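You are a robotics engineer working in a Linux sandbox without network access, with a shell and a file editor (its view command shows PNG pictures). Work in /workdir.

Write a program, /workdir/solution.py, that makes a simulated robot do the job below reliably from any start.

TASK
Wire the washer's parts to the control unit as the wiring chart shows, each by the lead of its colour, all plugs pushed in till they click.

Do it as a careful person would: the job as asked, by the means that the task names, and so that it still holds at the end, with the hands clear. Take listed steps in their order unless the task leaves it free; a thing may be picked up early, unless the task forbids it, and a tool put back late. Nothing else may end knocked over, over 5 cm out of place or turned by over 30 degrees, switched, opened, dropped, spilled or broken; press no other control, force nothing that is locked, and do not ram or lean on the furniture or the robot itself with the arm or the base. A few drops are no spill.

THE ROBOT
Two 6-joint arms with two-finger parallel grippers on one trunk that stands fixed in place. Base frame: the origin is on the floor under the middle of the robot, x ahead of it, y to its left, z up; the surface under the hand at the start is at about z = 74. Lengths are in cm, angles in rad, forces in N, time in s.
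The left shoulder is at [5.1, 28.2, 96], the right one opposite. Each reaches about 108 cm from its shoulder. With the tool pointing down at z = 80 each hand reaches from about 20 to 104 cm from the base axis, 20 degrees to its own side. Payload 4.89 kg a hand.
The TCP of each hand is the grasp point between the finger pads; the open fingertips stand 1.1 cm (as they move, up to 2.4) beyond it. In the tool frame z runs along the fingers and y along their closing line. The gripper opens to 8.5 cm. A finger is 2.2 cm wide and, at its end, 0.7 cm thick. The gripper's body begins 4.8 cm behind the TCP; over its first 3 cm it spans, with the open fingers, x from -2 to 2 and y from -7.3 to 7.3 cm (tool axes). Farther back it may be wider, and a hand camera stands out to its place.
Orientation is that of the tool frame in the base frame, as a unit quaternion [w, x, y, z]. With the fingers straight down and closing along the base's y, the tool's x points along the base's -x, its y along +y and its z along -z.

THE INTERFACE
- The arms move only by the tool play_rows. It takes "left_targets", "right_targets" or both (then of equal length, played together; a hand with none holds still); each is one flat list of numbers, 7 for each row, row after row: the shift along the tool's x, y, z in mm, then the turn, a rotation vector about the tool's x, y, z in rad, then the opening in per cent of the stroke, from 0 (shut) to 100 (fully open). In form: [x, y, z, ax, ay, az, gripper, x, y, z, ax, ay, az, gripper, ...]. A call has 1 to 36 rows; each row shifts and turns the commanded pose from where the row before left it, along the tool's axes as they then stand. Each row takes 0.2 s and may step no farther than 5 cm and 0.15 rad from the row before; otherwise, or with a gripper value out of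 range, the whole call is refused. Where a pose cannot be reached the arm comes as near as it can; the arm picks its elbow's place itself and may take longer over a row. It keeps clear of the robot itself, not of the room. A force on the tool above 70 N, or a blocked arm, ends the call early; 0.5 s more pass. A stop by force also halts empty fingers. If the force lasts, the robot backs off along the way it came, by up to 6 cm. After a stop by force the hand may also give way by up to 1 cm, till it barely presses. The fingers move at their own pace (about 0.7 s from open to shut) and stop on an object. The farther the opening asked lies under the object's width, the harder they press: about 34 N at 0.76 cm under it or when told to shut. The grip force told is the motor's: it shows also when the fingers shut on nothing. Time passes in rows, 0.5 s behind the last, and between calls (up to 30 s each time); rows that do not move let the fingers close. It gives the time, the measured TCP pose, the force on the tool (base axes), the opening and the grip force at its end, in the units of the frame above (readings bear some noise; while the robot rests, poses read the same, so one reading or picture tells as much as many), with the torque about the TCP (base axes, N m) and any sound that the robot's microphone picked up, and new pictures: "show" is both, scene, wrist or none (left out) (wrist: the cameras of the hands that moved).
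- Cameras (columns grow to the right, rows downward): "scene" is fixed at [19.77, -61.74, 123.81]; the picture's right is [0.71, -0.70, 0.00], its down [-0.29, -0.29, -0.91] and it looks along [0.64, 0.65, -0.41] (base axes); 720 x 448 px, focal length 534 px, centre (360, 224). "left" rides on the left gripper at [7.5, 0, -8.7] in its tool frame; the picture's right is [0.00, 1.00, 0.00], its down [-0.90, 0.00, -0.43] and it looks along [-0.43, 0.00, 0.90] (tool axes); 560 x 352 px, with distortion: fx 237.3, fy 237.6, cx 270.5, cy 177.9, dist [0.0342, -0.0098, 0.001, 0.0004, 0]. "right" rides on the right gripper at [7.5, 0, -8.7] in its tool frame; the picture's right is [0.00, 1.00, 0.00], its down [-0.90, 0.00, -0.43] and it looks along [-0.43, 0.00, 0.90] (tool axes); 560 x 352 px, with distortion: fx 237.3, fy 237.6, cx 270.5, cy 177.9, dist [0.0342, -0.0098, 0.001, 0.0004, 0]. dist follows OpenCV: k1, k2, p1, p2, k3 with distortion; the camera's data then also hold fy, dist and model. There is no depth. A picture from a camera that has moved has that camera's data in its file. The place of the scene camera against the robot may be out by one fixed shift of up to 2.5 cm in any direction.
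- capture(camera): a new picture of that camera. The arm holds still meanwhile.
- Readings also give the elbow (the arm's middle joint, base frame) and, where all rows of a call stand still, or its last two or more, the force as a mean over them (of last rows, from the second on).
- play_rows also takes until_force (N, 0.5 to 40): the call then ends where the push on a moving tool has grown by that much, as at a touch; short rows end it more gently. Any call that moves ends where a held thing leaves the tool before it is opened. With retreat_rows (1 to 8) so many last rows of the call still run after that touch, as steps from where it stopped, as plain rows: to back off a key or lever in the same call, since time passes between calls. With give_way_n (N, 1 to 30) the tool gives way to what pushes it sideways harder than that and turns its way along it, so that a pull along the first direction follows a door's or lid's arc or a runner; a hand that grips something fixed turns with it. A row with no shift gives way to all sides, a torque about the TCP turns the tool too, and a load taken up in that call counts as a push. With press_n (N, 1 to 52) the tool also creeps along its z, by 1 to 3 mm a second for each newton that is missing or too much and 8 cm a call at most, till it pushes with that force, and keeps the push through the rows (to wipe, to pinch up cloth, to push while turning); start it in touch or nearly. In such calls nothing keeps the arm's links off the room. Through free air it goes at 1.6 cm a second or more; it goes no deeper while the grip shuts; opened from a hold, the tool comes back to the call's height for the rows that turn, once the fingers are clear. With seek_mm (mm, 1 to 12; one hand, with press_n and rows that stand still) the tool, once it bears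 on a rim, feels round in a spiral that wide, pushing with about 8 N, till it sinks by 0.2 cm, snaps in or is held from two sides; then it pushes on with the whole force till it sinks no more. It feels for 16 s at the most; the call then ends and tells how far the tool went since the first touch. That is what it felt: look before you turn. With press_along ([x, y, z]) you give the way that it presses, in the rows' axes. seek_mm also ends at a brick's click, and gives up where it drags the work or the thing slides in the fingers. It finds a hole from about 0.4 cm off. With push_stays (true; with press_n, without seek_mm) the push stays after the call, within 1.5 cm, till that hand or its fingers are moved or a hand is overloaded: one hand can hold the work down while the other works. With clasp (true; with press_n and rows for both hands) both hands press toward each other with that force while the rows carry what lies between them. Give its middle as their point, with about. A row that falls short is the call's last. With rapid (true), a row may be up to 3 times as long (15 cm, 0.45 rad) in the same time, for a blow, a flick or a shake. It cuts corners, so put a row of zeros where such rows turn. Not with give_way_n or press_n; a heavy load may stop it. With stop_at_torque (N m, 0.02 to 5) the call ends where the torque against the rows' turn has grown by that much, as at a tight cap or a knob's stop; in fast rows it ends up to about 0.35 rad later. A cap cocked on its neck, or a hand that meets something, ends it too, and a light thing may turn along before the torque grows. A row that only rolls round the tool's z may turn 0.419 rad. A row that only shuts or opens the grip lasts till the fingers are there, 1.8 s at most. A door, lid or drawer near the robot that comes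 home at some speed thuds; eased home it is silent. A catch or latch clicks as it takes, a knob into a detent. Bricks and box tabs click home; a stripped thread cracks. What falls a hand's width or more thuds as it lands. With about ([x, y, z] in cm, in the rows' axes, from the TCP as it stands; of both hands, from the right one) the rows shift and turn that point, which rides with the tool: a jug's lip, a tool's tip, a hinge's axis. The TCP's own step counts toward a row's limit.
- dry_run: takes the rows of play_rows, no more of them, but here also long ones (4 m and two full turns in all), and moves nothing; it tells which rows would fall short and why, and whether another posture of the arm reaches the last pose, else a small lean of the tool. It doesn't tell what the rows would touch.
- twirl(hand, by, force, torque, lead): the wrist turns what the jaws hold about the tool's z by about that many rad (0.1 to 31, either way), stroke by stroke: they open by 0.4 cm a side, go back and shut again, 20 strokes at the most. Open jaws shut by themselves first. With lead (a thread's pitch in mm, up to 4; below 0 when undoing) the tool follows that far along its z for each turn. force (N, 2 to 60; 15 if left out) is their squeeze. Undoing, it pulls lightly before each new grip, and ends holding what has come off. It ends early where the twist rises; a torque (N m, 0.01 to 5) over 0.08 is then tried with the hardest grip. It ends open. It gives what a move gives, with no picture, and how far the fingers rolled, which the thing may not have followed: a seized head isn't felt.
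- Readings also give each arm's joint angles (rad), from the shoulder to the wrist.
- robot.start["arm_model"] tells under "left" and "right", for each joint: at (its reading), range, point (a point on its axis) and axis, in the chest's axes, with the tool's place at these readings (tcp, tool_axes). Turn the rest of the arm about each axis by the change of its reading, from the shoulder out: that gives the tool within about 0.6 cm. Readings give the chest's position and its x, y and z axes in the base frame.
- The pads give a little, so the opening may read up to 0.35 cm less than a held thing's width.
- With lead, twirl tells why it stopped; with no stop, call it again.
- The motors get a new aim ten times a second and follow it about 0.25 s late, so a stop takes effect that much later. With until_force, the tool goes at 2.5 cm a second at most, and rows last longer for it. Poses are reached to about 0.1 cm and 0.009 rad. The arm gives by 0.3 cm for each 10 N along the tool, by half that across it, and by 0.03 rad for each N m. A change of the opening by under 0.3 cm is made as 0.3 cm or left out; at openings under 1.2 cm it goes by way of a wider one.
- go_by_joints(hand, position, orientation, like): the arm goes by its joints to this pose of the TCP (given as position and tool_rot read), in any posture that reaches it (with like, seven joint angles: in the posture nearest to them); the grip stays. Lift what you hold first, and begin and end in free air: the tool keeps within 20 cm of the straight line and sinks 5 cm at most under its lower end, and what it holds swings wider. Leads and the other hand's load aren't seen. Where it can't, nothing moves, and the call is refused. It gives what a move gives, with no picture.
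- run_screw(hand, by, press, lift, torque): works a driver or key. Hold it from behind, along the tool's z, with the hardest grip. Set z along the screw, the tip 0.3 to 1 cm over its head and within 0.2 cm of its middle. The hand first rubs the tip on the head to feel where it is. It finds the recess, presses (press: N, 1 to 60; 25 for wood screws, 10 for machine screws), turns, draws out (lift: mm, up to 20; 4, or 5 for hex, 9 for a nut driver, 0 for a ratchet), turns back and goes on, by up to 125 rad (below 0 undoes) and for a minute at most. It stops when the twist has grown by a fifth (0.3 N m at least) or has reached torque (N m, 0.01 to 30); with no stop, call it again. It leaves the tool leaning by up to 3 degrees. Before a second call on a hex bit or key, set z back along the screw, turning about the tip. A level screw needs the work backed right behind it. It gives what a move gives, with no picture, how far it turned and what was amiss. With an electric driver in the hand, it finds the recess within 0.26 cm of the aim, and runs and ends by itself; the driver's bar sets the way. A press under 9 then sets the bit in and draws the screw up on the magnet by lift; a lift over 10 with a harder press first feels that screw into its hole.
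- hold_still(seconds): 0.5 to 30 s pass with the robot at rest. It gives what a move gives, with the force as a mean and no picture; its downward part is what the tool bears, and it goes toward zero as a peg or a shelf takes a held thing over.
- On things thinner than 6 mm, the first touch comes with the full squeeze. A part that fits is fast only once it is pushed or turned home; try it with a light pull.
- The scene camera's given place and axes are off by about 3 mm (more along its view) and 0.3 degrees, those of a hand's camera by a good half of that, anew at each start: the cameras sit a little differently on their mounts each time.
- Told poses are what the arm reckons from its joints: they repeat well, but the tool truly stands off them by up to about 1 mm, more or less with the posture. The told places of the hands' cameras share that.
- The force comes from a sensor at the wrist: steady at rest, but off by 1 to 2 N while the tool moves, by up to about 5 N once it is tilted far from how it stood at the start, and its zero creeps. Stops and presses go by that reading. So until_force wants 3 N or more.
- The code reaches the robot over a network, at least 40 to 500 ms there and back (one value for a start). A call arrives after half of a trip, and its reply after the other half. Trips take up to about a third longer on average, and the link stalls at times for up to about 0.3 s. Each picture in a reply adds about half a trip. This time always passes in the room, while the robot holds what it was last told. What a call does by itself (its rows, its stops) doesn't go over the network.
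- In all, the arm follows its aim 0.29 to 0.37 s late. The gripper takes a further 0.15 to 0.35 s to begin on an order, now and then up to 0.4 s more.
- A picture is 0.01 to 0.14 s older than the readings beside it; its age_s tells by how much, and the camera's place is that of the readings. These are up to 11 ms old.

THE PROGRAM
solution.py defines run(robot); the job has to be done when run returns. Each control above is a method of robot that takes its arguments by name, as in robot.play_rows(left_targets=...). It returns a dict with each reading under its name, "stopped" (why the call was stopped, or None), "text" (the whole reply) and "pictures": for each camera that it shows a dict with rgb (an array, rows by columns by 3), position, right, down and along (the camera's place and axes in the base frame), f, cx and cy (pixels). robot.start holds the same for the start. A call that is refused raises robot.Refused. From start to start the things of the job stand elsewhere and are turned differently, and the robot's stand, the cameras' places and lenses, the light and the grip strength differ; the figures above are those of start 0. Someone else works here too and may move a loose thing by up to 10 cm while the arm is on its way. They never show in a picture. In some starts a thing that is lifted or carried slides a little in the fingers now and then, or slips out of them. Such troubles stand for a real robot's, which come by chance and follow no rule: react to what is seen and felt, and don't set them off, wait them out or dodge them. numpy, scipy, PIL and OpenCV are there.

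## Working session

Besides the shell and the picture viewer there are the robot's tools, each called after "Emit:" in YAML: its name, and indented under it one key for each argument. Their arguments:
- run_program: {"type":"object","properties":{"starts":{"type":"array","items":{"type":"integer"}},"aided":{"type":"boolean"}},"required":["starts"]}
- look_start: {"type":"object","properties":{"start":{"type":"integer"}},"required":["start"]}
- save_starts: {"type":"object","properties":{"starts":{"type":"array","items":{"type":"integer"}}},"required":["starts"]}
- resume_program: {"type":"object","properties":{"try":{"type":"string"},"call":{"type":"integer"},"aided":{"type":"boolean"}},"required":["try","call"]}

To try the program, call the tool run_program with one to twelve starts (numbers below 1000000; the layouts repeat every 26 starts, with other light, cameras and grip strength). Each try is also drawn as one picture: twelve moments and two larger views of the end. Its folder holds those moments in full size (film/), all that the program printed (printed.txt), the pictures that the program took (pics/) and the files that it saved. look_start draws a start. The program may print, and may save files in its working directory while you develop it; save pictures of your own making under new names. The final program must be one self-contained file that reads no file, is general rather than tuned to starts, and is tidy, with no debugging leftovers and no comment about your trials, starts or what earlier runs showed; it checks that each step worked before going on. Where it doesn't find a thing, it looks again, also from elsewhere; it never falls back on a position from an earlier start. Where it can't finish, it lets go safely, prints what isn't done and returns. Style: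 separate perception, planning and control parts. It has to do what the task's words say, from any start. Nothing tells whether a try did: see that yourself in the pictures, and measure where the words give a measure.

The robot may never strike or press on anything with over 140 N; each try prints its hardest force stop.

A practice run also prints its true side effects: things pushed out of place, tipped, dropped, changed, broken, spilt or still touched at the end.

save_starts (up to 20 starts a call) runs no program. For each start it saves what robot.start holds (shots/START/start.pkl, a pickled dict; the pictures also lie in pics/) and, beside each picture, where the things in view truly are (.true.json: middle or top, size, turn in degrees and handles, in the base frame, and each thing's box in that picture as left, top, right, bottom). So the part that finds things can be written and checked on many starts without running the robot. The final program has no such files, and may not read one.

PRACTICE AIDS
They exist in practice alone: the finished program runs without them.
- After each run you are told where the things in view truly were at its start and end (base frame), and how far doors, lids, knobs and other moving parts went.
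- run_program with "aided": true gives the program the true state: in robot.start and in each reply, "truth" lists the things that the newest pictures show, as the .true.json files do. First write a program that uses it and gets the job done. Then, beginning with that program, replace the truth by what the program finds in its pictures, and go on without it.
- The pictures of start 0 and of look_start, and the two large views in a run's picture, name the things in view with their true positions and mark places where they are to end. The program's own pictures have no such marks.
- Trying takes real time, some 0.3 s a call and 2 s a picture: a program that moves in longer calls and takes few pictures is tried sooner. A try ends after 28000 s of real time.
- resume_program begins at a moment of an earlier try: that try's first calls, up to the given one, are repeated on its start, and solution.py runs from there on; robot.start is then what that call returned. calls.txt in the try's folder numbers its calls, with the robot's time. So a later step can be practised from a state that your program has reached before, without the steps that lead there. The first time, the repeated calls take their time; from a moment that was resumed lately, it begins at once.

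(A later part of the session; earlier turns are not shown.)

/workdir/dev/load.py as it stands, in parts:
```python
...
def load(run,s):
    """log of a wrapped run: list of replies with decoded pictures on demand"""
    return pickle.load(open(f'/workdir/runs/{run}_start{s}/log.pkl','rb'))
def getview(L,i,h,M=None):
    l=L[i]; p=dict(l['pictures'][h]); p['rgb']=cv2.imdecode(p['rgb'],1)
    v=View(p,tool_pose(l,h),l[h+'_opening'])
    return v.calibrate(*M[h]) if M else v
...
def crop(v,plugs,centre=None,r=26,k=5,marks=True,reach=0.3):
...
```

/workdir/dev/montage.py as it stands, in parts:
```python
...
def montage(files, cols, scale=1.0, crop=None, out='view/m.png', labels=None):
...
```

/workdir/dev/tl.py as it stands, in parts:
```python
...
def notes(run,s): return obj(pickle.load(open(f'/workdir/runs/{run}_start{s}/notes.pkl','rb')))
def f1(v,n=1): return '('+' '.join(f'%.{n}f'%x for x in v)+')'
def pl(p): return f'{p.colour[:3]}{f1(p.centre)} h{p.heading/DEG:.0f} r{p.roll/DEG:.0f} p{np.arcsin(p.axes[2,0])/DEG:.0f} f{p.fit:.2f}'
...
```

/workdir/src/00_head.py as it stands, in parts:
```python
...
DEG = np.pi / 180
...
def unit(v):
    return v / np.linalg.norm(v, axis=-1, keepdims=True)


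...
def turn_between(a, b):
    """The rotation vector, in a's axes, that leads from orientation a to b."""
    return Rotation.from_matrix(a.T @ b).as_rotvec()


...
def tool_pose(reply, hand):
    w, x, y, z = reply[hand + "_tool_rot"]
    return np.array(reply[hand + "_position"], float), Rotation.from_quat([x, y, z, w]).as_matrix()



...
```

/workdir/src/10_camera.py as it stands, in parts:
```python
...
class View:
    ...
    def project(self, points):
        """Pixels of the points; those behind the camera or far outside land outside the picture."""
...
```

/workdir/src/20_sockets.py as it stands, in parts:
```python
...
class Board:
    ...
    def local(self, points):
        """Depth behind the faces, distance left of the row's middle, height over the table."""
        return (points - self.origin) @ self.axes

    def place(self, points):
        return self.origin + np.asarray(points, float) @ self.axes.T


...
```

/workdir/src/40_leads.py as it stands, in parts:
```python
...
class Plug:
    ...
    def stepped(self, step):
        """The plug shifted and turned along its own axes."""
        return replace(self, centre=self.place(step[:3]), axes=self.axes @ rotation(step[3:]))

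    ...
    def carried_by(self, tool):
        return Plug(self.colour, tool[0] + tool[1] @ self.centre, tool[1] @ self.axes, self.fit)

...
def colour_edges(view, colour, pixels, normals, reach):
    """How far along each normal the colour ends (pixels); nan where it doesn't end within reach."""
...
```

Emit:
run_program:
  starts: [0,12,18]
  aided: true

```text
start 0: the program ran to its end; ended at 711 s after 315 calls; force stops 0; side effects: none; picture: runs/008_start0/film.png
truly, at the start (base frame, cm): red lead middle [78.9, 3.8, 74.5]; red plug middle [73.0, 31.2, 74.8], turned 9.0 degrees; red plug middle [82.8, -24.0, 74.8], turned -178.0 degrees; blue lead middle [77.4, 0.2, 74.3]; blue plug middle [78.4, 27.9, 74.8], turned 4.0 degrees; blue plug middle [76.3, -27.5, 74.8], turned -178.0 degrees; yellow lead middle [80.1, -10.7, 74.3]; yellow plug middle [80.7, 16.9, 74.8], turned 3.0 degrees; yellow plug middle [78.4, -38.3, 74.8], turned -177.0 degrees; green lead middle [66.8, -3.6, 74.3]; green plug middle [68.3, 24.5, 74.8], turned -3.0 degrees; green plug middle [65.2, -31.6, 74.8], turned 177.0 degrees; purple lead middle [73.7, -10.5, 74.3]; purple plug middle [73.0, 17.6, 74.8], turned 1.0 degrees; purple plug middle [74.4, -38.6, 74.8], turned -179.0 degrees
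truly, at the end (base frame, cm): red lead middle [73.8, 8.7, 76.1]; red plug middle [85.0, 27.0, 78.5], turned -89.0 degrees; red plug middle [84.9, -0.8, 78.5], turned -89.0 degrees; blue lead middle [72.8, 2.2, 75.7]; blue plug middle [85.0, 14.5, 78.5], turned -91.0 degrees; blue plug middle [85.0, -13.4, 78.5], turned -90.0 degrees; yellow lead middle [73.5, -12.6, 75.5]; yellow plug middle [85.0, 3.4, 78.5], turned -91.0 degrees; yellow plug middle [85.0, -22.5, 78.5], turned -89.0 degrees; green lead middle [72.7, -15.9, 75.7]; green plug middle [85.0, -5.0, 78.5], turned -92.0 degrees; green plug middle [85.0, -31.0, 78.5], turned -90.0 degrees; purple lead middle [74.5, -19.8, 76.3]; purple plug middle [85.0, -9.2, 78.5], turned -91.0 degrees; purple plug middle [85.0, -39.5, 78.5], turned -90.0 degrees
Done: all plugs are home.

start 12: the program ran to its end; ended at 783 s after 424 calls; force stops 0; side effects: none; picture: runs/008_start12/film.png
truly, at the start (base frame, cm): red lead middle [71.8, 4.3, 74.3]; red plug middle [71.9, 32.4, 74.8], turned 3.0 degrees; red plug middle [71.3, -23.8, 75.0], turned 180.0 degrees; blue lead middle [80.2, 4.2, 74.4]; blue plug middle [83.4, 30.4, 74.8], turned 13.0 degrees; blue plug middle [78.6, -21.8, 74.8], turned -160.0 degrees; yellow lead middle [82.0, -7.2, 74.3]; yellow plug middle [80.1, 20.7, 74.8], turned -3.0 degrees; yellow plug middle [83.9, -35.2, 74.8], turned -176.0 degrees; green lead middle [69.4, -9.4, 74.3]; green plug middle [66.2, 18.6, 74.8], turned 7.0 degrees; green plug middle [72.9, -37.3, 74.8], turned -169.0 degrees; purple lead middle [72.4, -1.4, 74.4]; purple plug middle [71.5, 26.7, 75.3], turned 0.0 degrees; purple plug middle [72.9, -29.5, 74.8], turned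 -179.0 degrees
truly, at the end (base frame, cm): red lead middle [75.4, 12.1, 76.9]; red plug middle [85.0, 32.0, 78.5], turned -90.0 degrees; red plug middle [85.0, 4.2, 78.5], turned -89.0 degrees; blue lead middle [72.0, 5.0, 75.6]; blue plug middle [85.0, 19.5, 78.5], turned -90.0 degrees; blue plug middle [85.0, -8.4, 78.5], turned -90.0 degrees; yellow lead middle [71.5, -5.5, 75.8]; yellow plug middle [84.9, 8.4, 78.4], turned -90.0 degrees; yellow plug middle [84.9, -17.5, 78.4], turned -90.0 degrees; green lead middle [72.1, -14.0, 75.8]; green plug middle [85.0, 0.0, 78.5], turned -91.0 degrees; green plug middle [85.0, -26.0, 78.5], turned -89.0 degrees; purple lead middle [73.9, -15.1, 76.6]; purple plug middle [85.0, -4.2, 78.5], turned -91.0 degrees; purple plug middle [85.0, -34.5, 78.5], turned -91.0 degrees
yellow plug: stopped in row 6 (right hand): the held thing left the tool; the commanded pose is now the measured one
Done: all plugs are home.

start 18: the program ran to its end; ended at 2509 s after 1031 calls; force stops 0; side effects: none; picture: runs/008_start18/film.png
truly, at the start (base frame, cm): red lead middle [70.2, 13.2, 74.3]; red plug middle [69.7, 41.3, 74.8], turned 1.0 degrees; red plug middle [70.8, -14.9, 74.8], turned -179.0 degrees; blue lead middle [79.2, 4.8, 74.3]; blue plug middle [82.3, 32.7, 74.8], turned -6.0 degrees; blue plug middle [76.5, -23.1, 74.8], turned 174.0 degrees; yellow lead middle [80.2, 6.2, 74.4]; yellow plug middle [78.0, 34.2, 74.8], turned 5.0 degrees; yellow plug middle [81.3, -21.9, 74.8], turned 179.0 degrees; green lead middle [67.9, 1.3, 74.3]; green plug middle [68.2, 29.4, 74.8], turned -1.0 degrees; green plug middle [67.6, -26.8, 74.8], turned 179.0 degrees; purple lead middle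 [84.8, -15.1, 74.3]; purple plug middle [85.0, 13.0, 74.8], turned 0.0 degrees; purple plug middle [83.9, -43.3, 74.8], turned 179.0 degrees
truly, at the end (base frame, cm): red lead middle [75.1, 12.7, 76.7]; red plug middle [85.0, 31.9, 78.5], turned -88.0 degrees; red plug middle [85.0, 4.1, 78.5], turned -87.0 degrees; blue lead middle [71.7, 5.5, 75.7]; blue plug middle [85.0, 19.5, 78.5], turned -90.0 degrees; blue plug middle [84.9, -8.4, 78.4], turned -91.0 degrees; yellow lead middle [72.1, -3.3, 75.7]; yellow plug middle [84.9, 8.5, 78.5], turned -93.0 degrees; yellow plug middle [85.0, -17.5, 78.5], turned -90.0 degrees; green lead middle [71.5, -14.9, 75.9]; green plug middle [85.0, 0.0, 78.5], turned -89.0 degrees; green plug middle [85.0, -26.0, 78.5], turned -89.0 degrees; purple lead middle [72.7, -19.5, 75.2]; purple plug middle [84.9, -4.1, 78.5], turned -93.0 degrees; purple plug middle [64.8, -45.7, 74.9], turned 172.0 degrees
Not done: the purple lead is not plugged into its part.
```

```bash
cd /workdir; cp -r src /workdir/src_v1; python3 dev/tl.py 008 0 12; python3 dev/tl.py 008 18 | head -24
```

```text
== 0
#12 10+0/0 L pur(73.0 17.0 74.8) h91 r-0 p-0 f0.84 ->5 q0 c0.00 tip(-0.35 0.00 -0.30) o2.9 e0.0 z(0.25 -0.00) |hand (0.16 -0.00 -0.06) -2 f0.70 s(0.14 -0.05) |t0.36 |P13.0 0.64 click
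#37 9+1/1 L gre(68.3 23.9 74.7) h87 r0 p-1 f0.87 ->4 q0 c0.00 tip(-0.35 -0.00 -0.30) o2.9 e0.0 z(0.24 0.00) |hand (0.16 -0.00 -0.07) -2 f0.71 s(0.15 -0.06) |t0.24 SEEK(0.58 -0.01 -0.05) |P34.7 0.72 click
#66 8+2/2 R blu(76.3 -27.3 74.8) h-86 r-2 p1 f0.87 ->6 q0 c0.02 tip(-0.35 0.01 -0.30) o2.9 e0.0 z(0.27 0.00) |hand (0.38 -0.00 0.16) -1 f0.77 s(0.07 0.03) |t0.64 |P21.3 0.55 click
#90 7+3/3 L yel(80.7 16.3 74.8) h94 r-0 p-3 f0.87 ->2 q0 c0.41 tip(-0.36 0.04 0.30) o2.6 e0.0 z(0.09 -0.12) |hand (0.02 0.01 -0.05) -24 f0.56 s(0.12 -0.03)
#110 7+3/3 L yel(73.2 11.1 74.8) h52 r0 p-0 f0.91 ->2 q0 c0.00 tip(-0.35 -0.00 -0.30) o2.9 e0.0 z(0.25 -0.00) |hand (0.09 -0.00 -0.07) -1 f0.57 s(0.13 -0.05) |t0.23 SEEK(0.83 0.05 -0.10) |P33.6 0.21 click
#137 6+4/4 L blu(78.5 27.6 74.8) h96 r0 p-0 f0.90 ->1 q0 c0.03 tip(-0.35 -0.00 -0.30) o2.9 e0.0 z(0.13 0.00) |hand (0.17 -0.00 -0.04) -1 f0.84 s(0.10 -0.02) |t0.51 |P12.8 0.52 click
#161 5+5/5 L red(72.9 29.2 74.7) h78 r1 p-1 f0.92 ->0 q0 c0.01 tip(-0.35 -0.00 -0.30) o2.9 e0.0 z(0.25 0.00) |hand (0.09 0.00 -0.00) -0 f0.61 s(0.08 0.03) |t0.48 |P15.9 0.45 click
#185 4+6/6 R red(80.1 -20.1 74.8) h-60 r0 p-1 f0.81 ->3 q0 c0.33 tip(-0.80 0.00 0.30) o2.9 e0.0 z(0.13 -0.00) |hand (0.24 -0.00 -0.36) -21 f0.59 s(0.05 0.07)
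#205 4+6/6 L red(78.4 6.5 75.3) h40 r-11 p-17 f0.75 ->3 q0 c0.03 tip(-0.26 -0.02 -0.29) o3.0 e0.0 z(-0.04 -0.24) |hand (0.05 0.00 -0.01) 0 f0.67 s(0.15 -0.04) |t0.55 |P9.1 0.3 click
#228 3+7/7 R gre(64.4 -33.7 74.8) h-58 r0 p0 f0.87 ->8 q0 c0.00 tip(-0.35 -0.00 -0.30) o2.9 e0.0 z(0.26 -0.00) |hand (0.12 -0.01 -0.06) -0 f0.73 s(0.05 -0.01) |t0.53 |P12.6 0.5 click
#257 2+8/8* R yel(78.7 -41.0 74.8) h-105 r-1 p-0 f0.90 ->7 q0 c0.10 tip(-0.35 0.01 -0.10) o3.1 e0.0 z(0.26 0.12) |hand (-0.15 -0.00 0.18) 1 f0.56 s(0.03 -0.00) |t0.38 |P13.3 0.48 click
#286 1+9/9* R pur(73.0 -36.5 74.8) h-56 r1 p0 f0.86 ->9 q0 c0.01 tip(-0.35 -0.01 -0.30) o2.9 e0.0 z(0.27 0.00) |hand (0.12 -0.00 -0.09) -1 f0.80 s(0.07 -0.04) |t0.55 |P12.2 0.49 click
#314 0+10/10*
== 12
#12 10+0/0 L gre(66.1 17.9 74.8) h97 r1 p0 f0.85 ->4 q0 c0.01 tip(-0.35 -0.00 -0.30) o2.9 e0.0 z(0.27 -0.00) |hand (0.44 -0.01 -0.33) -3 f0.69 s(0.15 0.02) |t0.38 |P38.0 1.2 NO
#41 10+0/0 R blu(78.4 -21.4 74.7) h-71 r2 p1 f0.88 ->6 q0 c0.04 tip(-0.35 -0.00 -0.10) o2.9 e0.0 z(0.27 0.00) |hand (0.09 0.00 -0.00) 0 f0.81 s(0.12 0.01) |t0.56 |P17.3 0.61 click
#65 9+1/1 L gre(83.3 1.0 75.1) h10 r-2 p-7 f0.84 ->4 q0 c0.19 tip(-0.81 -0.00 0.10) o3.0 e0.0 z(0.14 0.00) |hand (0.15 -0.01 -0.04) -0 f0.64 s(0.13 -0.00) |t0.53 |P13.5 0.65 click
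#90 8+2/2 R red(71.2 -23.4 74.7) h-91 r0 p1 f0.84 ->3 q0 c0.03 tip(-0.35 -0.00 -0.10) o2.9 e0.0 z(0.28 -0.00) |hand (-0.01 0.00 -0.01) 3 f0.74 s(0.13 0.01) |t0.58 |P11.4 0.52 click
#118 7+3/3* L pur(71.3 26.2 74.8) h94 r0 p-0 f0.88 ->5 q0 c0.12 tip(-0.35 0.00 0.10) o2.9 e0.0 z(0.13 0.00) |hand (0.12 -0.01 -0.08) -22 f0.83 s(0.14 -0.02)
#138 7+3/3 R pur(77.3 -12.9 75.3) h-37 r15 p-14 f0.91 ->5 q0 c0.02 tip(-0.28 -0.01 -0.29) o2.9 e0.0 z(0.01 0.24) |hand (0.06 0.00 -0.12) 1 f0.72 s(0.13 0.02) |t0.15 SEEK(0.91 0.01 -0.18) |P32.7 0.29 click
#170 6+4/4* R gre(71.8 -37.2 74.8) h-54 r-0 p1 f0.89 ->8 q0 c0.12 tip(-0.35 0.00 -0.10) o2.5 e0.0 z(0.28 0.00) |hand (0.15 0.00 -0.05) 2 f0.64 s(0.07 -0.01) |t0.54 |P14.2 0.46 click
#193 5+5/5 L yel(80.0 20.1 74.8) h87 r-1 p-1 f0.81 ->2 q0 c0.11 tip(-0.35 -0.01 -0.10) o3.1 e0.0 z(0.12 -0.12) |hand (0.10 -0.01 -0.03) 0 f0.81 s(0.10 0.03) |t0.42 |P20.9 0.6 click
#218 4+6/6 R yel(83.9 -34.5 74.9) h-93 r-1 p0 f0.84 ->shift q1 c0.30 tip(0.59 -0.43 0.04) o5.1 e0.0 z(-0.11 0.52)
#234 4+6/6 R yel(79.2 -33.0 74.8) h-59 r-1 p2 f0.87 ->7 q0 c0.01 tip(-0.36 0.00 -0.30) o2.9 e0.0 z(0.29 0.00) !!setback ('stopped in row 6 (right hand): the held thing left the tool; the commanded pose is now the measured one',)
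#249 4+6/6 R yel(78.9 -33.1 74.8) h-55 r0 p1 f0.79 ->7 q0 c0.22 tip(-0.36 -0.00 -0.30) o2.9 e0.0 z(0.16 0.00) |hand (0.01 -0.00 -0.02) 4 f0.64 s(0.08 -0.04) |t0.5 |P9.5 0.35 click
#272 3+7/7 R pur(75.3 -36.0 74.8) h-46 r1 p1 f0.86 ->9 q0 c0.03 tip(-0.35 -0.00 -0.10) o2.9 e0.0 z(0.28 -0.00) |hand (0.13 0.00 -0.10) -0 f0.73 s(0.08 0.03) |t0.63 |P16.4 0.59 click
#296 2+8/8 L red(70.7 29.4 74.8) h65 r0 p-0 f0.92 ->shift q3 c0.00 tip(0.50 0.42 0.13) o4.9 e0.0 z(-0.00 -0.34)
#312 2+8/8 L blu(84.1 30.8 74.6) h70 r-1 p-0 f0.95 ->shift q3 c1.10 tip(-0.00 1.13 0.19) o3.9 e0.0 z(-0.00 -0.34)
#328 2+8/8 L blu(78.7 31.3 74.7) h77 r1 p-0 f0.93 ->1 q0 c0.04 tip(-0.35 -0.00 -0.10) o2.9 e0.0 z(0.25 -0.00) |hand (0.41 -0.01 -0.15) -2 f0.74 s(0.06 0.10) |t0.45 |P37.7 0.97 NO
#356 2+8/8 L red(70.8 29.3 74.8) h65 r0 p-0 f0.90 ->0 q0 c0.00 tip(-0.35 -0.00 -0.30) o2.9 e0.0 z(0.26 -0.00) |hand (-0.20 -0.01 -0.36) -18 f0.78 s(0.07 0.13)
#376 2+8/8 L blu(83.3 20.5 74.7) h0 r-2 p-0 f0.82 ->1 q0 c0.02 tip(-0.35 0.01 -0.30) o2.9 e0.0 z(0.26 0.00) |hand (0.13 0.00 -0.01) -4 f0.81 s(0.09 0.10) |t0.56 |P13.3 0.52 click
#399 1+9/9 L red(76.3 30.6 74.7) h36 r0 p-0 f0.94 ->0 q0 c0.03 tip(-0.35 -0.00 -0.10) o2.9 e0.0 z(0.25 0.00) |hand (0.17 -0.00 0.00) 0 f0.83 s(0.08 0.10) |t0.56 |P13.9 0.44 click
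#423 0+10/10
== 18
#12 10+0/0 R blu(76.6 -22.5 74.9) h-96 r-1 p-1 f0.86 ->6 q0 c0.01 tip(-0.35 0.00 -0.30) o2.9 e0.0 z(0.25 -0.00) |hand (0.10 0.00 -0.08) 0 f0.82 s(-0.10 -0.02) |t0.48 |P24.6 0.49 click
#37 9+1/1 R red(70.8 -14.3 74.8) h-89 r0 p-1 f0.81 ->3 q0 c0.00 tip(-0.35 -0.00 -0.30) o2.9 e0.0 z(0.25 0.00) |hand (0.13 0.00 0.04) 3 f0.75 s(-0.09 0.03) |t0.42 |P22.0 0.66 click
#63 8+2/2 L gre(68.1 29.0 74.8) h89 r-0 p-0 f0.82 ->4 q0 c0.00 tip(-0.35 0.00 -0.30) o2.9 e0.0 z(0.25 -0.00) |hand (0.02 -0.00 -0.07) -3 f0.70 s(-0.01 -0.10) |t0.46 |P18.4 0.57 click
#88 7+3/3 R yel(81.4 -21.3 74.8) h-91 r1 p-1 f0.82 ->7 q0 c0.25 tip(-0.35 -0.02 0.10) o3.2 e0.0 z(0.13 0.24) |hand (0.10 -0.01 -0.04) -21 f0.47 s(-0.05 -0.08)
#108 7+3/3 R yel(77.3 -18.8 74.8) h-30 r0 p-0 f0.86 ->7 q0 c0.00 tip(-0.35 -0.00 -0.30) o2.9 e0.0 z(0.26 0.00) |hand (0.01 0.00 -0.02) 3 f0.73 s(-0.04 -0.06) |t0.5 |P14.7 0.46 click
#132 6+4/4 R gre(68.3 -36.0 74.7) h-61 r1 p0 f0.88 ->8 q0 c0.03 tip(-0.35 -0.00 -0.10) o2.9 e0.0 z(0.26 -0.00) |hand (0.45 0.00 -0.31) -3 f0.62 s(-0.02 -0.04) |t0.31 |P35.8 1.28 NO
#161 6+4/4 R gre(83.1 -26.7 75.2) h-5 r2 p5 f0.86 ->8 q0 c0.02 tip(-0.37 -0.01 -0.30) o3.0 e0.0 z(0.34 0.00) |hand (0.41 0.00 -0.33) -3 f0.62 s(-0.03 -0.03) |t0.31 |P22.8 1.17 click
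#193 5+5/5* L pur(85.0 12.7 74.8) h90 r-1 p1 f0.79 ->shift q3 c0.12 tip(0.50 0.42 0.14) o4.9 e0.0 z(-0.00 -0.34)
#214 5+5/5* L pur(72.3 11.6 74.8) h92 r1 p-5 f0.87 ->5 q0 c0.46 tip(-0.81 0.03 0.10) o3.2 e0.0 z(0.18 -0.24) |hand (0.60 0.00 -0.65) -18 f0.64 s(-0.00 -0.15)
#239 5+5/5* L yel(78.1 29.2 74.8) h74 r-1 p-0 f0.89 ->2 q0 c0.03 tip(-0.35 0.00 -0.30) o2.9 e0.0 z(0.13 0.00) |hand (-0.07 0.00 -0.14) -21 f0.73 s(-0.04 -0.03)
#264 5+5/5* L yel(80.1 9.0 74.8) h-29 r2 p-1 f0.85 ->2 q0 c0.02 tip(-0.35 -0.01 -0.30) o3.0 e0.0 z(0.24 0.00) |hand (0.08 0.00 0.00) 2 f0.56 s(-0.03 -0.04) |t0.48 |P8.8 0.47 click
#291 4+6/6* L blu(82.1 31.9 74.8) h62 r2 p1 f0.90 ->1 q0 c0.38 tip(-0.35 0.08 0.29) o3.3 e0.0 z(0.27 -0.23) |hand (0.01 0.01 -0.03) -0 f0.45 s(-0.03 0.03) |t0.2 SEEK(0.40 -0.05 -0.19) |P37.9 0.95 NO
#326 3+7/6* |P11.4 1.2 click
#351 3+7/7* L red(68.4 32.6 74.8) h74 r0 p0 f0.91 ->0 q0 c0.00 tip(-0.35 -0.00 -0.30) o2.9 e0.0 z(0.26 0.00) |hand (0.00 0.00 -0.05) 1 f0.81 s(-0.00 -0.00) |t0.6 |P22.5 0.57 click
#380 2+8/8* R pur(77.6 -3.8 75.3) h-33 r-3 p-20 f0.90 ->5 q0 c0.17 tip(-0.32 0.01 -0.09) o2.5 e0.0 z(-0.21 -0.00) |hand (0.11 -0.00 -0.01) 0 f0.69 s(-0.09 0.01) |t0.2 SEEK(0.55 0.01 0.02) |P14.5 0.44 click
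#410 1+9/9* R pur(83.8 -44.2 74.8) h-84 r90 p0 f0.94 ->shift q1 c0.30 tip(0.59 0.04 0.43) o5.1 e0.0 z(-0.11 0.52)
#431 1+9/9* R pur(78.0 -45.9 74.9) h-89 r89 p1 f0.90 ->shift q2 c0.01 tip(-0.35 -0.30 -0.00) o2.9 e0.0 z(-0.24 0.00)
#452 1+9/9* R pur(75.9 -47.0 74.9) h-88 r-89 p-1 f0.88 ->shift q2 c0.01 tip(-0.35 0.30 -0.00) o2.9 e0.0 z(-0.27 0.00)
#473 1+9/9* R pur(72.7 -46.9 74.9) h-93 r-89 p-1 f0.88 ->shift q2 c0.01 tip(-0.35 0.30 -0.00) o2.9 e0.0 z(-0.27 0.00)
#494 1+9/9* R pur(69.3 -46.1 75.0) h-99 r-89 p-0 f0.85 ->shift q1 c0.00 tip(0.50 -0.14 -0.42) o4.9 e0.0 z(0.00 0.34)
#515 1+9/9* R pur(67.5 -45.7 74.9) h-105 r-89 p-0 f0.84 ->shift q1 c0.00 tip(0.50 -0.14 -0.42) o4.9 e0.0 z(0.00 0.34)
#536 1+9/9* R pur(66.4 -45.6 74.9) h-106 r-89 p-0 f0.86 ->shift q1 c0.00 tip(0.50 -0.14 -0.42) o4.9 e0.0 z(0.00 0.34)
#557 1+9/9* R pur(65.0 -45.2 74.9) h-107 r-89 p0 f0.85 ->shift q1 c0.00 tip(0.50 -0.14 -0.42) o4.9 e0.0 z(-0.00 0.34)
```

View /workdir/runs/008_start18/film.png

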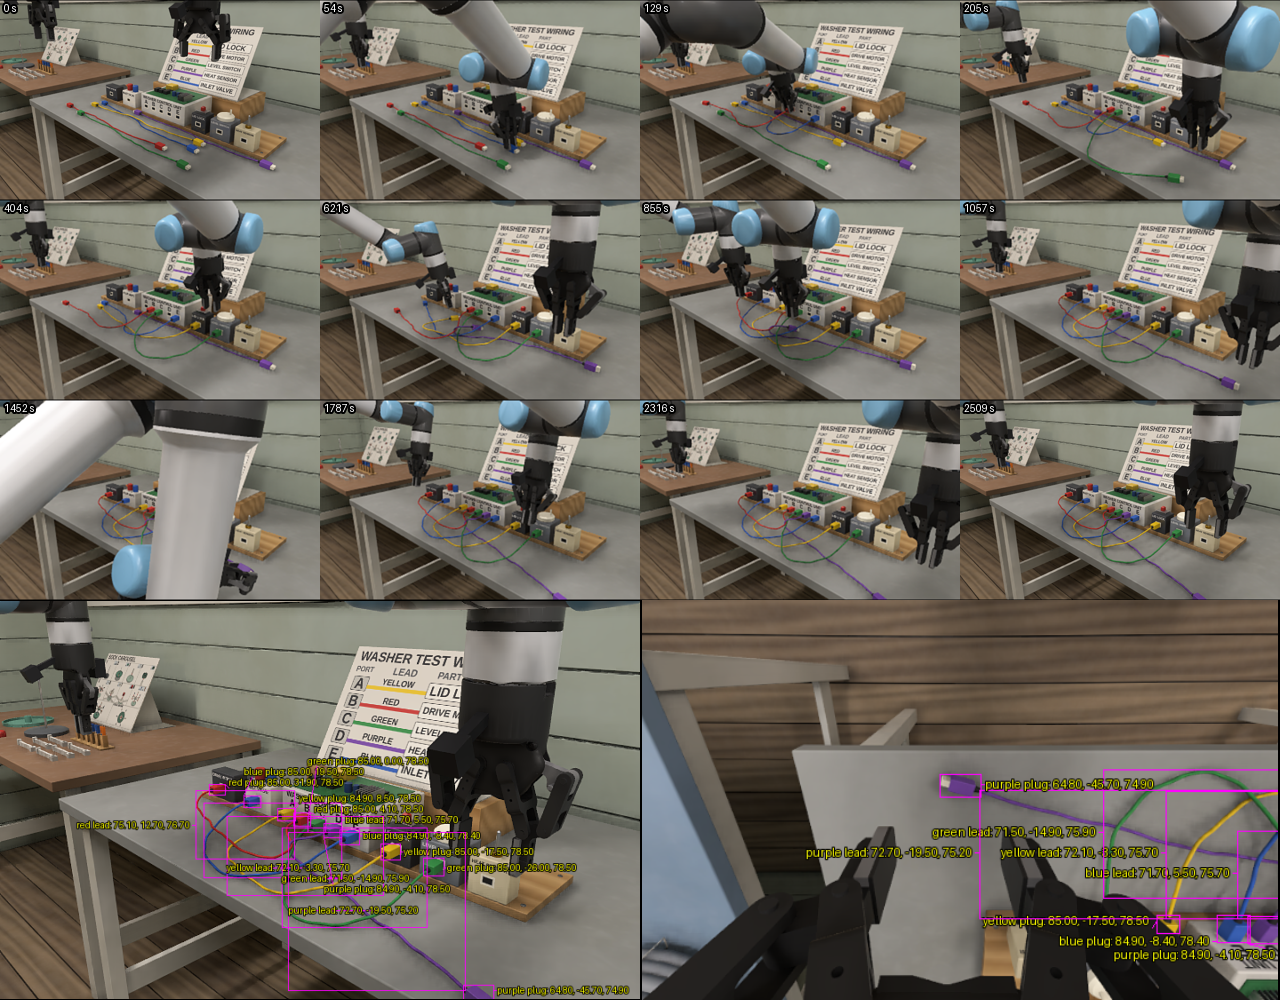

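```bash
cd /workdir && cat > dev/t9.py <<'E'
__name__='x'
exec(open('/workdir/dev/tl.py').read())
def hand_cases(run,s):
    N=notes(run,s); L=load(run,s); out=[]
    for i,k,d in N:
        if k=='scene': M=d[3]; B=d[1]
        if k=='step': hand=d[1]; st=d[0]
        if k=='hand': out.append((i,getview(L,i,hand,M),d[0],d[1],L[i],st,B))
    return out
def truth_of(l,p):
    T=[t for t in l.get('truth',[]) if t['name']==p.colour+' plug']
    return min(T,key=lambda t:np.linalg.norm(np.array(t['centre'])-p.centre)) if T else None
if len(sys.argv)>1 and sys.argv[1]=='show':
  ims=[]
  for s in (0,12,18):
    for i,v,h,se,l,st,B in hand_cases('008',s):
        e=h.carried_by(v.tool); t=truth_of(l,e)
        c=e.local(np.array(t['centre']))-[.5,0,0]; d=h.local(se.centre); tilt=turn_between(h.axes,se.axes)[1]/DEG
        if np.abs(d).max()>.3 or abs(tilt)>8 or np.abs(c).max()>.25 or abs(t['tilt']-90)>5:
            print(s,i,'true',f1(c,2),t['tilt'],'fit',f1(d,2),'%.0f %.2f'%(tilt,se.fit))
            ims.append(crop(v,[e,se.carried_by(v.tool)],r=48,k=3))
  montage(ims[:15],5,1,out='/workdir/view/a.png')
E
python3 dev/t9.py show
```

```text
0 75 true (0.18 0.07 0.30) 92 fit (0.38 -0.00 0.16) -1 0.77
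0 99 true (0.11 0.06 0.10) 93 fit (0.02 0.01 -0.05) -24 0.56
0 194 true (-0.00 0.09 0.03) 89 fit (0.24 -0.00 -0.36) -21 0.59
12 21 true (0.05 -0.04 0.01) 91 fit (0.44 -0.01 -0.33) -3 0.69
12 127 true (0.21 -0.03 0.01) 95 fit (0.12 -0.01 -0.08) -22 0.83
12 337 true (0.17 -0.00 0.16) 91 fit (0.41 -0.01 -0.15) -2 0.74
12 365 true (0.03 0.04 -0.51) 105 fit (-0.20 -0.01 -0.36) -18 0.78
18 97 true (0.08 -0.04 0.02) 91 fit (0.10 -0.01 -0.04) -21 0.47
18 141 true (0.06 -0.01 0.02) 91 fit (0.45 0.00 -0.31) -3 0.62
18 170 true (-0.06 0.09 0.04) 91 fit (0.41 0.00 -0.33) -3 0.62
18 223 true (0.03 -0.01 0.03) 94 fit (0.60 0.00 -0.65) -18 0.64
18 248 true (-0.06 -0.07 0.03) 90 fit (-0.07 0.00 -0.14) -21 0.73
```

View /workdir/view/a.png

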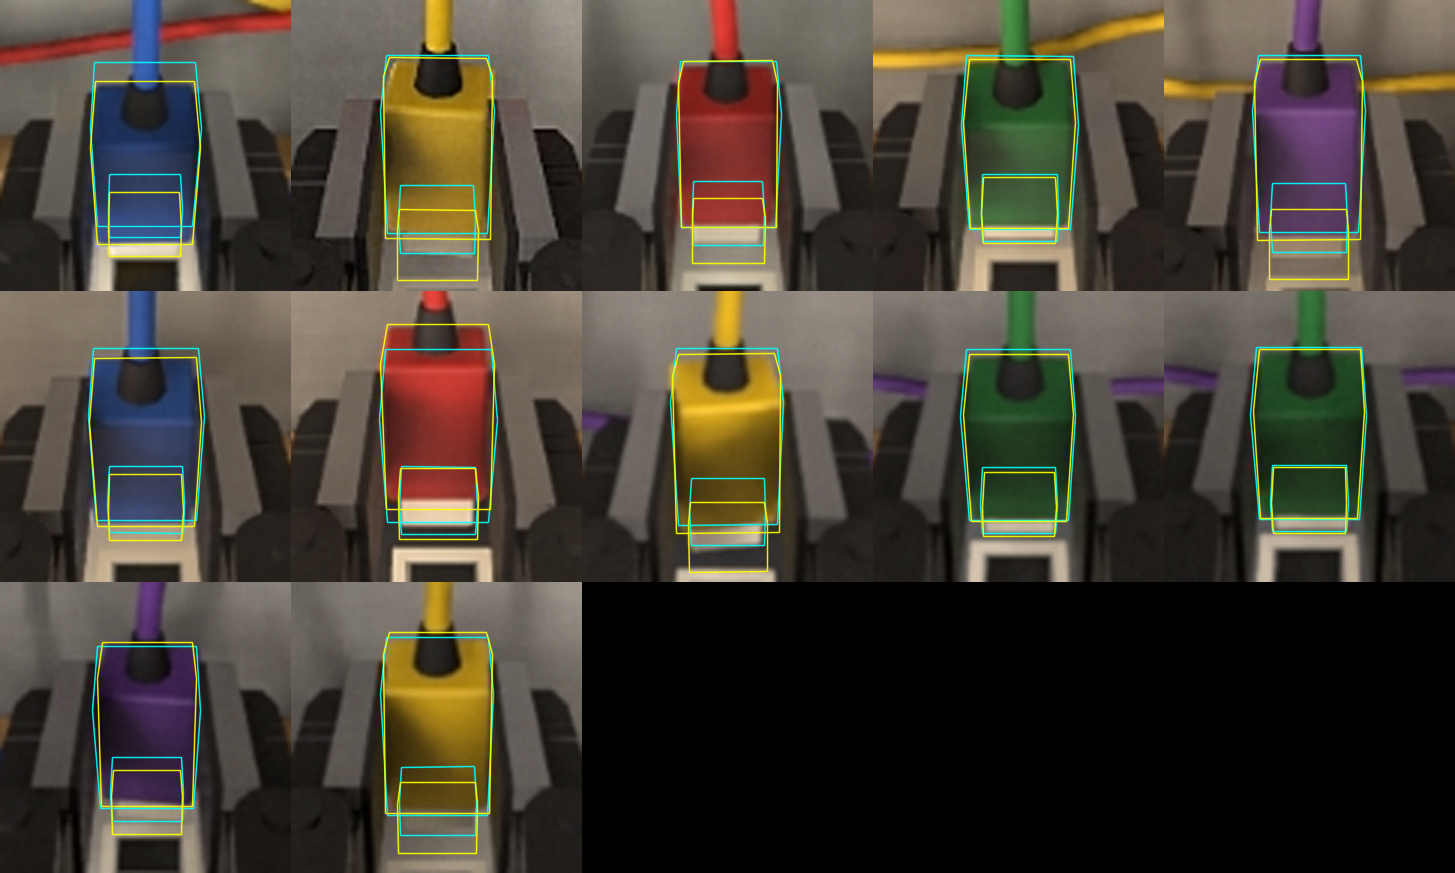

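```bash
cd /workdir && cat > dev/t10.py <<'E'
__name__='x'
exec(open('/workdir/dev/tl.py').read())
N=notes('008',18); L=load('008',18)
for i,k,d in N:
    if k=='scene' and i<470: print(i,[pl(p) for p in d[0].plugs if p.colour=='purple'])
for i in range(431,476):
    l=L[i]; T=[t for t in l.get('truth',[]) if t['name']=='purple plug' and t['centre'][1]<-30]
    p,A=tool_pose(l,'right')
    if not l['pictures'] or i in(433,434): print(i,f1(p),f1(A[:,2],2),l['right_opening'],l['right_wrist_force'],(l['stopped'] or '')[:60],l.get('heard'),[(t['centre'],t['yaw'],t['tilt'],t['foot_top_z']) for t in T] if l['pictures'] else '')
E
python3 dev/t10.py; ls runs/008_start18/film
```

```text
12 ['pur(83.9 -42.6 74.8) h-89 r1 p-0 f0.68', 'pur(85.1 12.7 74.8) h90 r-2 p1 f0.83']
37 ['pur(83.9 -42.7 74.7) h-90 r2 p-0 f0.71', 'pur(85.1 12.7 74.8) h90 r-1 p1 f0.82']
63 ['pur(83.9 -42.5 74.8) h-91 r1 p-1 f0.73', 'pur(85.1 12.7 74.8) h90 r-1 p1 f0.80']
88 ['pur(84.1 -42.9 74.6) h-91 r0 p-0 f0.70', 'pur(85.1 12.7 74.8) h91 r-1 p1 f0.82']
108 ['pur(83.9 -42.5 74.8) h-91 r2 p-0 f0.75', 'pur(85.1 12.7 74.8) h90 r-1 p1 f0.82']
132 ['pur(83.9 -42.5 74.8) h-90 r1 p-1 f0.67', 'pur(85.1 12.7 74.8) h90 r-1 p1 f0.84']
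161 ['pur(83.9 -42.6 74.8) h-90 r-1 p-0 f0.69', 'pur(85.1 12.7 74.8) h90 r-3 p0 f0.78']
193 ['pur(83.9 -42.6 74.8) h-91 r-0 p-0 f0.80', 'pur(85.0 12.7 74.8) h90 r-1 p1 f0.79']
214 ['pur(72.3 11.6 74.8) h92 r1 p-5 f0.87', 'pur(84.0 -41.9 74.8) h-90 r2 p0 f0.92']
239 ['pur(79.1 -4.2 75.3) h-20 r-4 p-18 f0.86', 'pur(83.7 -44.3 74.7) h-86 r90 p0 f0.93']
264 ['pur(83.6 -44.2 74.9) h-87 r90 p0 f0.89', 'pur(79.1 -4.2 75.3) h-21 r-3 p-18 f0.86']
291 ['pur(83.6 -44.2 74.9) h-87 r89 p0 f0.89', 'pur(79.2 -4.2 75.3) h-21 r-3 p-18 f0.84']
326 ['pur(83.6 -44.2 74.8) h-87 r90 p0 f0.87', 'pur(79.2 -4.3 75.3) h-21 r-3 p-18 f0.85']
351 ['pur(79.1 -4.2 75.3) h-21 r-3 p-18 f0.86', 'pur(83.6 -44.1 74.9) h-87 r89 p0 f0.90']
380 ['pur(77.6 -3.8 75.3) h-33 r-3 p-20 f0.90', 'pur(83.5 -42.8 74.9) h-80 r-90 p-1 f0.73']
410 ['pur(83.8 -44.2 74.8) h-84 r90 p0 f0.94', 'pur(84.5 -4.1 78.5) h-1 r0 p-2 f0.83']
431 ['pur(78.0 -45.9 74.9) h-89 r89 p1 f0.90', 'pur(84.5 -4.0 78.5) h-1 r0 p-3 f0.89']
452 ['pur(75.9 -47.0 74.9) h-88 r-89 p-1 f0.88', 'pur(84.5 -4.1 78.5) h-1 r0 p-2 f0.82']
432 (76.1 -22.6 92.9) (-0.26 -0.00 -0.97) 1.29 [-0.5, 0.0, 0.8]  None 
433 (78.1 -47.5 89.0) (-0.00 0.25 -0.97) 2.89 [-0.1, 0.9, 1.2]  None 
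434 (77.9 -47.5 82.2) (-0.00 0.24 -0.97) 2.89 [-0.4, 1.0, 1.3]  None [([77.9, -46.5, 74.9], -155.0, 90, [74.0, 75.9])]
435 (78.0 -46.8 79.5) (-0.01 0.24 -0.97) 2.89 [-0.1, 0.4, 1.6]  None 
436 (78.0 -46.1 76.9) (-0.01 0.24 -0.97) 2.89 [0.0, 0.7, 1.2]  None 
437 (78.0 -46.1 76.9) (-0.01 0.24 -0.97) 1.6 [0.0, 0.8, 1.6]  None 
438 (73.8 -48.1 80.4) (0.71 0.26 -0.65) 1.6 [1.3, 1.4, 0.1]  None 
439 (73.8 -48.2 77.6) (0.72 0.26 -0.65) 1.6 [0.9, 1.2, 0.6]  None 
440 (73.8 -48.2 77.6) (0.72 0.26 -0.65) 3.09 [1.1, 0.4, 0.6]  None 
441 (70.2 -49.5 80.8) (0.72 0.26 -0.64) 3.09 [1.6, 1.0, 0.0]  None 
442 (70.2 -49.5 89.9) (0.72 0.26 -0.65) 3.09 [0.6, 0.7, -0.3]  None 
453 (76.1 -22.6 92.9) (-0.26 -0.00 -0.97) 1.29 [-0.2, -0.4, 1.1]  None 
454 (75.9 -48.8 89.0) (-0.02 0.28 -0.96) 2.89 [0.0, 0.4, 1.2]  None 
456 (75.9 -47.9 79.3) (-0.01 0.28 -0.96) 2.89 [0.2, 0.5, 1.6]  None 
457 (75.9 -47.3 76.9) (-0.01 0.27 -0.96) 2.89 [0.0, 0.4, 1.7]  None 
458 (75.9 -47.3 77.0) (-0.01 0.27 -0.96) 1.6 [-0.5, 0.3, 1.8]  None 
459 (70.7 -47.4 80.4) (0.70 0.30 -0.64) 1.6 [1.2, 0.4, 0.6]  None 
460 (70.8 -47.4 77.6) (0.70 0.29 -0.65) 1.6 [1.0, 0.5, 0.8]  None 
461 (70.8 -47.4 77.6) (0.70 0.29 -0.65) 3.09 [1.0, 0.4, 0.7]  None 
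462 (67.2 -48.8 80.8) (0.70 0.29 -0.65) 3.09 [1.1, 1.2, 0.5]  None 
463 (67.2 -48.9 90.0) (0.70 0.29 -0.65) 3.09 [1.1, 0.5, 0.0]  None 
474 (76.1 -22.7 93.1) (-0.26 0.00 -0.97) 1.29 [0.0, -0.7, 1.1]  None 
475 (72.5 -48.7 89.0) (0.01 0.28 -0.96) 2.89 [-0.2, 0.4, 0.8]  None 
00_0s.png
01_54s.png
02_129s.png
03_205s.png
04_404s.png
05_621s.png
06_855s.png
07_1057s.png
08_1452s.png
09_1787s.png
10_2316s.png
11_2509s.png
```

```bash
cd /workdir && cat > dev/t11.py <<'E'
exec(open('/workdir/dev/t9.py').read())
def rows(v,e,reach=1.0):
    """offsets (px, outward) of the rear-bottom and front-top edges"""
    out=[]
    for corner,ys in (((-1.5+.03,-0.8+.03),(-.7,-.6,.6,.7)),((1.5-.03,0.8-.03),(-.6,-.3,.3,.6))):
        P=e.place([[corner[0],y,corner[1]] for y in ys]); px=v.project(P)
        n=unit(px.mean(0)-v.project(e.centre)); n=np.array([0,np.sign(n[1])])
        out.append(np.nanmedian(colour_edges(v,e.colour,px,np.tile(n,(4,1)),reach*18)))
    return np.array(out)
R=[]
for s in (0,12,18):
    for i,v,h,se,l,st,B in hand_cases('008',s):
        e=h.carried_by(v.tool); t=truth_of(l,e)
        c=e.local(np.array(t['centre']))-[.5,0,0]
        r=rows(v,e); J=np.array([(rows(v,e.stepped(0.05*np.eye(6)[k]))-r)/0.05 for k in (0,2,4)]).T
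        # solve z,pitch with true x
        zp=np.linalg.solve(J[:,1:],-r-J[:,0]*c[0])
        print(s,i,e.colour[:3],'true',f1(c,2),t['tilt']-90,'rows',f1(r),'J',f1(J[0],0),f1(J[1],0),'z %.2f tilt %.0f'%(zp[0],-zp[1]/DEG))
E
python3 dev/t11.py
```

```text
0 21 pur true (0.15 0.05 0.09) 1 rows (-1.5 0.8) J (13 13 10) (-10 -16 16) z -0.04 tilt -0
0 46 gre true (0.03 0.00 0.05) 1 rows (-1.3 0.6) J (12 12 10) (-10 -16 17) z 0.05 tilt -2
0 75 blu true (0.18 0.07 0.30) 2 rows (-7.0 6.6) J (13 13 10) (-9 -15 15) z 0.36 tilt -2
0 99 yel true (0.11 0.06 0.10) 3 rows (-1.7 1.2) J (14 10 4) (-13 -15 12) z 0.00 tilt -2
0 119 yel true (0.05 0.06 0.05) 1 rows (-0.4 -0.5) J (13 13 10) (-10 -17 17) z -0.03 tilt -1
0 146 blu true (0.08 0.04 0.02) 1 rows (-2.2 1.2) J (15 12 7) (-12 -15 14) z 0.06 tilt -3
0 170 red true (0.09 0.04 0.07) 1 rows (-1.3 0.7) J (13 14 10) (-10 -16 17) z 0.00 tilt -1
0 194 red true (-0.00 0.09 0.03) -1 rows (-1.2 0.3) J (14 11 6) (-11 -14 11) z 0.07 tilt -4
0 214 red true (0.07 0.04 0.08) 1 rows (-0.8 0.3) J (13 13 10) (-10 -16 16) z -0.02 tilt -0
0 237 gre true (-0.02 0.05 0.01) 0 rows (-1.1 -0.1) J (13 13 9) (-10 -14 16) z 0.06 tilt -3
0 266 yel true (-0.07 0.13 0.12) 0 rows (-1.4 1.1) J (12 12 8) (-9 -14 15) z 0.17 tilt -2
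0 295 pur true (-0.06 0.06 -0.03) 0 rows (-0.7 -0.3) J (13 13 10) (-10 -16 14) z 0.07 tilt -4
12 21 gre true (0.05 -0.04 0.01) 1 rows (-1.0 0.1) J (11 11 10) (-10 -16 15) z 0.01 tilt -2
12 50 blu true (-0.11 0.01 0.16) -1 rows (-2.1 0.7) J (16 16 10) (-10 -17 14) z 0.18 tilt -5
12 74 gre true (-0.00 0.02 0.09) 0 rows (-2.2 0.7) J (17 17 9) (-10 -15 15) z 0.10 tilt -3
12 99 red true (-0.10 -0.05 0.11) -1 rows (-0.4 -0.9) J (12 12 10) (-10 -14 16) z 0.09 tilt -4
12 127 pur true (0.21 -0.03 0.01) 5 rows (-2.1 2.0) J (15 10 5) (-12 -14 13) z -0.07 tilt 2
12 147 pur true (-0.04 0.02 -0.07) 0 rows (0.2 -2.1) J (14 14 10) (-10 -17 17) z -0.02 tilt -4
12 179 gre true (-0.02 -0.04 0.09) 1 rows (-1.7 -0.2) J (11 11 10) (-10 -13 17) z 0.11 tilt -5
12 202 yel true (0.15 -0.00 -0.02) 4 rows (-1.2 0.4) J (13 11 4) (-12 -14 12) z -0.08 tilt -1
12 258 yel true (-0.04 -0.06 -0.02) -1 rows (-0.6 -1.2) J (17 15 8) (-11 -16 12) z 0.04 tilt -6
12 281 pur true (-0.01 -0.03 0.03) -1 rows (-0.8 -0.6) J (12 12 10) (-10 -18 13) z 0.02 tilt -4
12 337 blu true (0.17 -0.00 0.16) 1 rows (-2.6 1.9) J (13 12 10) (-10 -15 16) z 0.03 tilt -1
12 365 red true (0.03 0.04 -0.51) 15 rows (8.1 -6.7) J (13 13 10) (-10 -15 17) z -0.58 tilt 6
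12 385 blu true (0.12 0.04 0.10) 5 rows (-1.4 1.9) J (13 13 10) (-10 -16 16) z 0.01 tilt 2
12 408 red true (0.08 0.02 0.11) 0 rows (-2.6 1.5) J (13 12 10) (-10 -15 16) z 0.10 tilt -3
18 21 blu true (0.03 0.02 -0.12) 1 rows (-0.9 -0.6) J (13 12 9) (-10 -14 16) z 0.00 tilt -3
18 46 red true (0.01 0.05 0.05) 0 rows (-2.8 1.3) J (13 12 9) (-10 -16 14) z 0.16 tilt -5
18 72 gre true (-0.03 -0.06 -0.01) 5 rows (0.9 -0.7) J (12 12 9) (-10 -14 16) z -0.04 tilt 0
18 97 yel true (0.08 -0.04 0.02) 1 rows (-2.7 1.5) J (17 10 7) (-12 -13 11) z 0.10 tilt -4
18 117 yel true (0.02 0.01 -0.07) 0 rows (-0.6 -1.1) J (12 12 10) (-10 -14 16) z -0.02 tilt -4
18 141 gre true (0.06 -0.01 0.02) 1 rows (-2.0 0.9) J (13 12 9) (-10 -16 14) z 0.06 tilt -3
18 170 gre true (-0.06 0.09 0.04) 1 rows (-1.1 -0.0) J (15 15 10) (-10 -15 16) z 0.10 tilt -3
18 223 pur true (0.03 -0.01 0.03) 4 rows (1.4 -1.2) J (12 12 8) (-10 -14 15) z -0.13 tilt 1
18 248 yel true (-0.06 -0.07 0.03) 0 rows (-0.1 -1.1) J (13 10 3) (-14 -16 11) z 0.05 tilt -5
18 273 yel true (0.12 -0.06 0.08) 1 rows (-1.5 0.4) J (12 12 9) (-10 -15 15) z -0.02 tilt -2
18 300 blu true (-0.03 0.05 0.15) 0 rows (-0.6 -0.4) J (13 11 8) (-10 -15 13) z 0.05 tilt -4
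18 360 red true (-0.05 -0.05 0.03) 0 rows (0.3 -1.1) J (13 12 10) (-9 -15 15) z -0.01 tilt -2
18 389 pur true (0.02 -0.05 0.03) 1 rows (-1.9 1.1) J (14 11 4) (-11 -13 12) z 0.13 tilt -4
```

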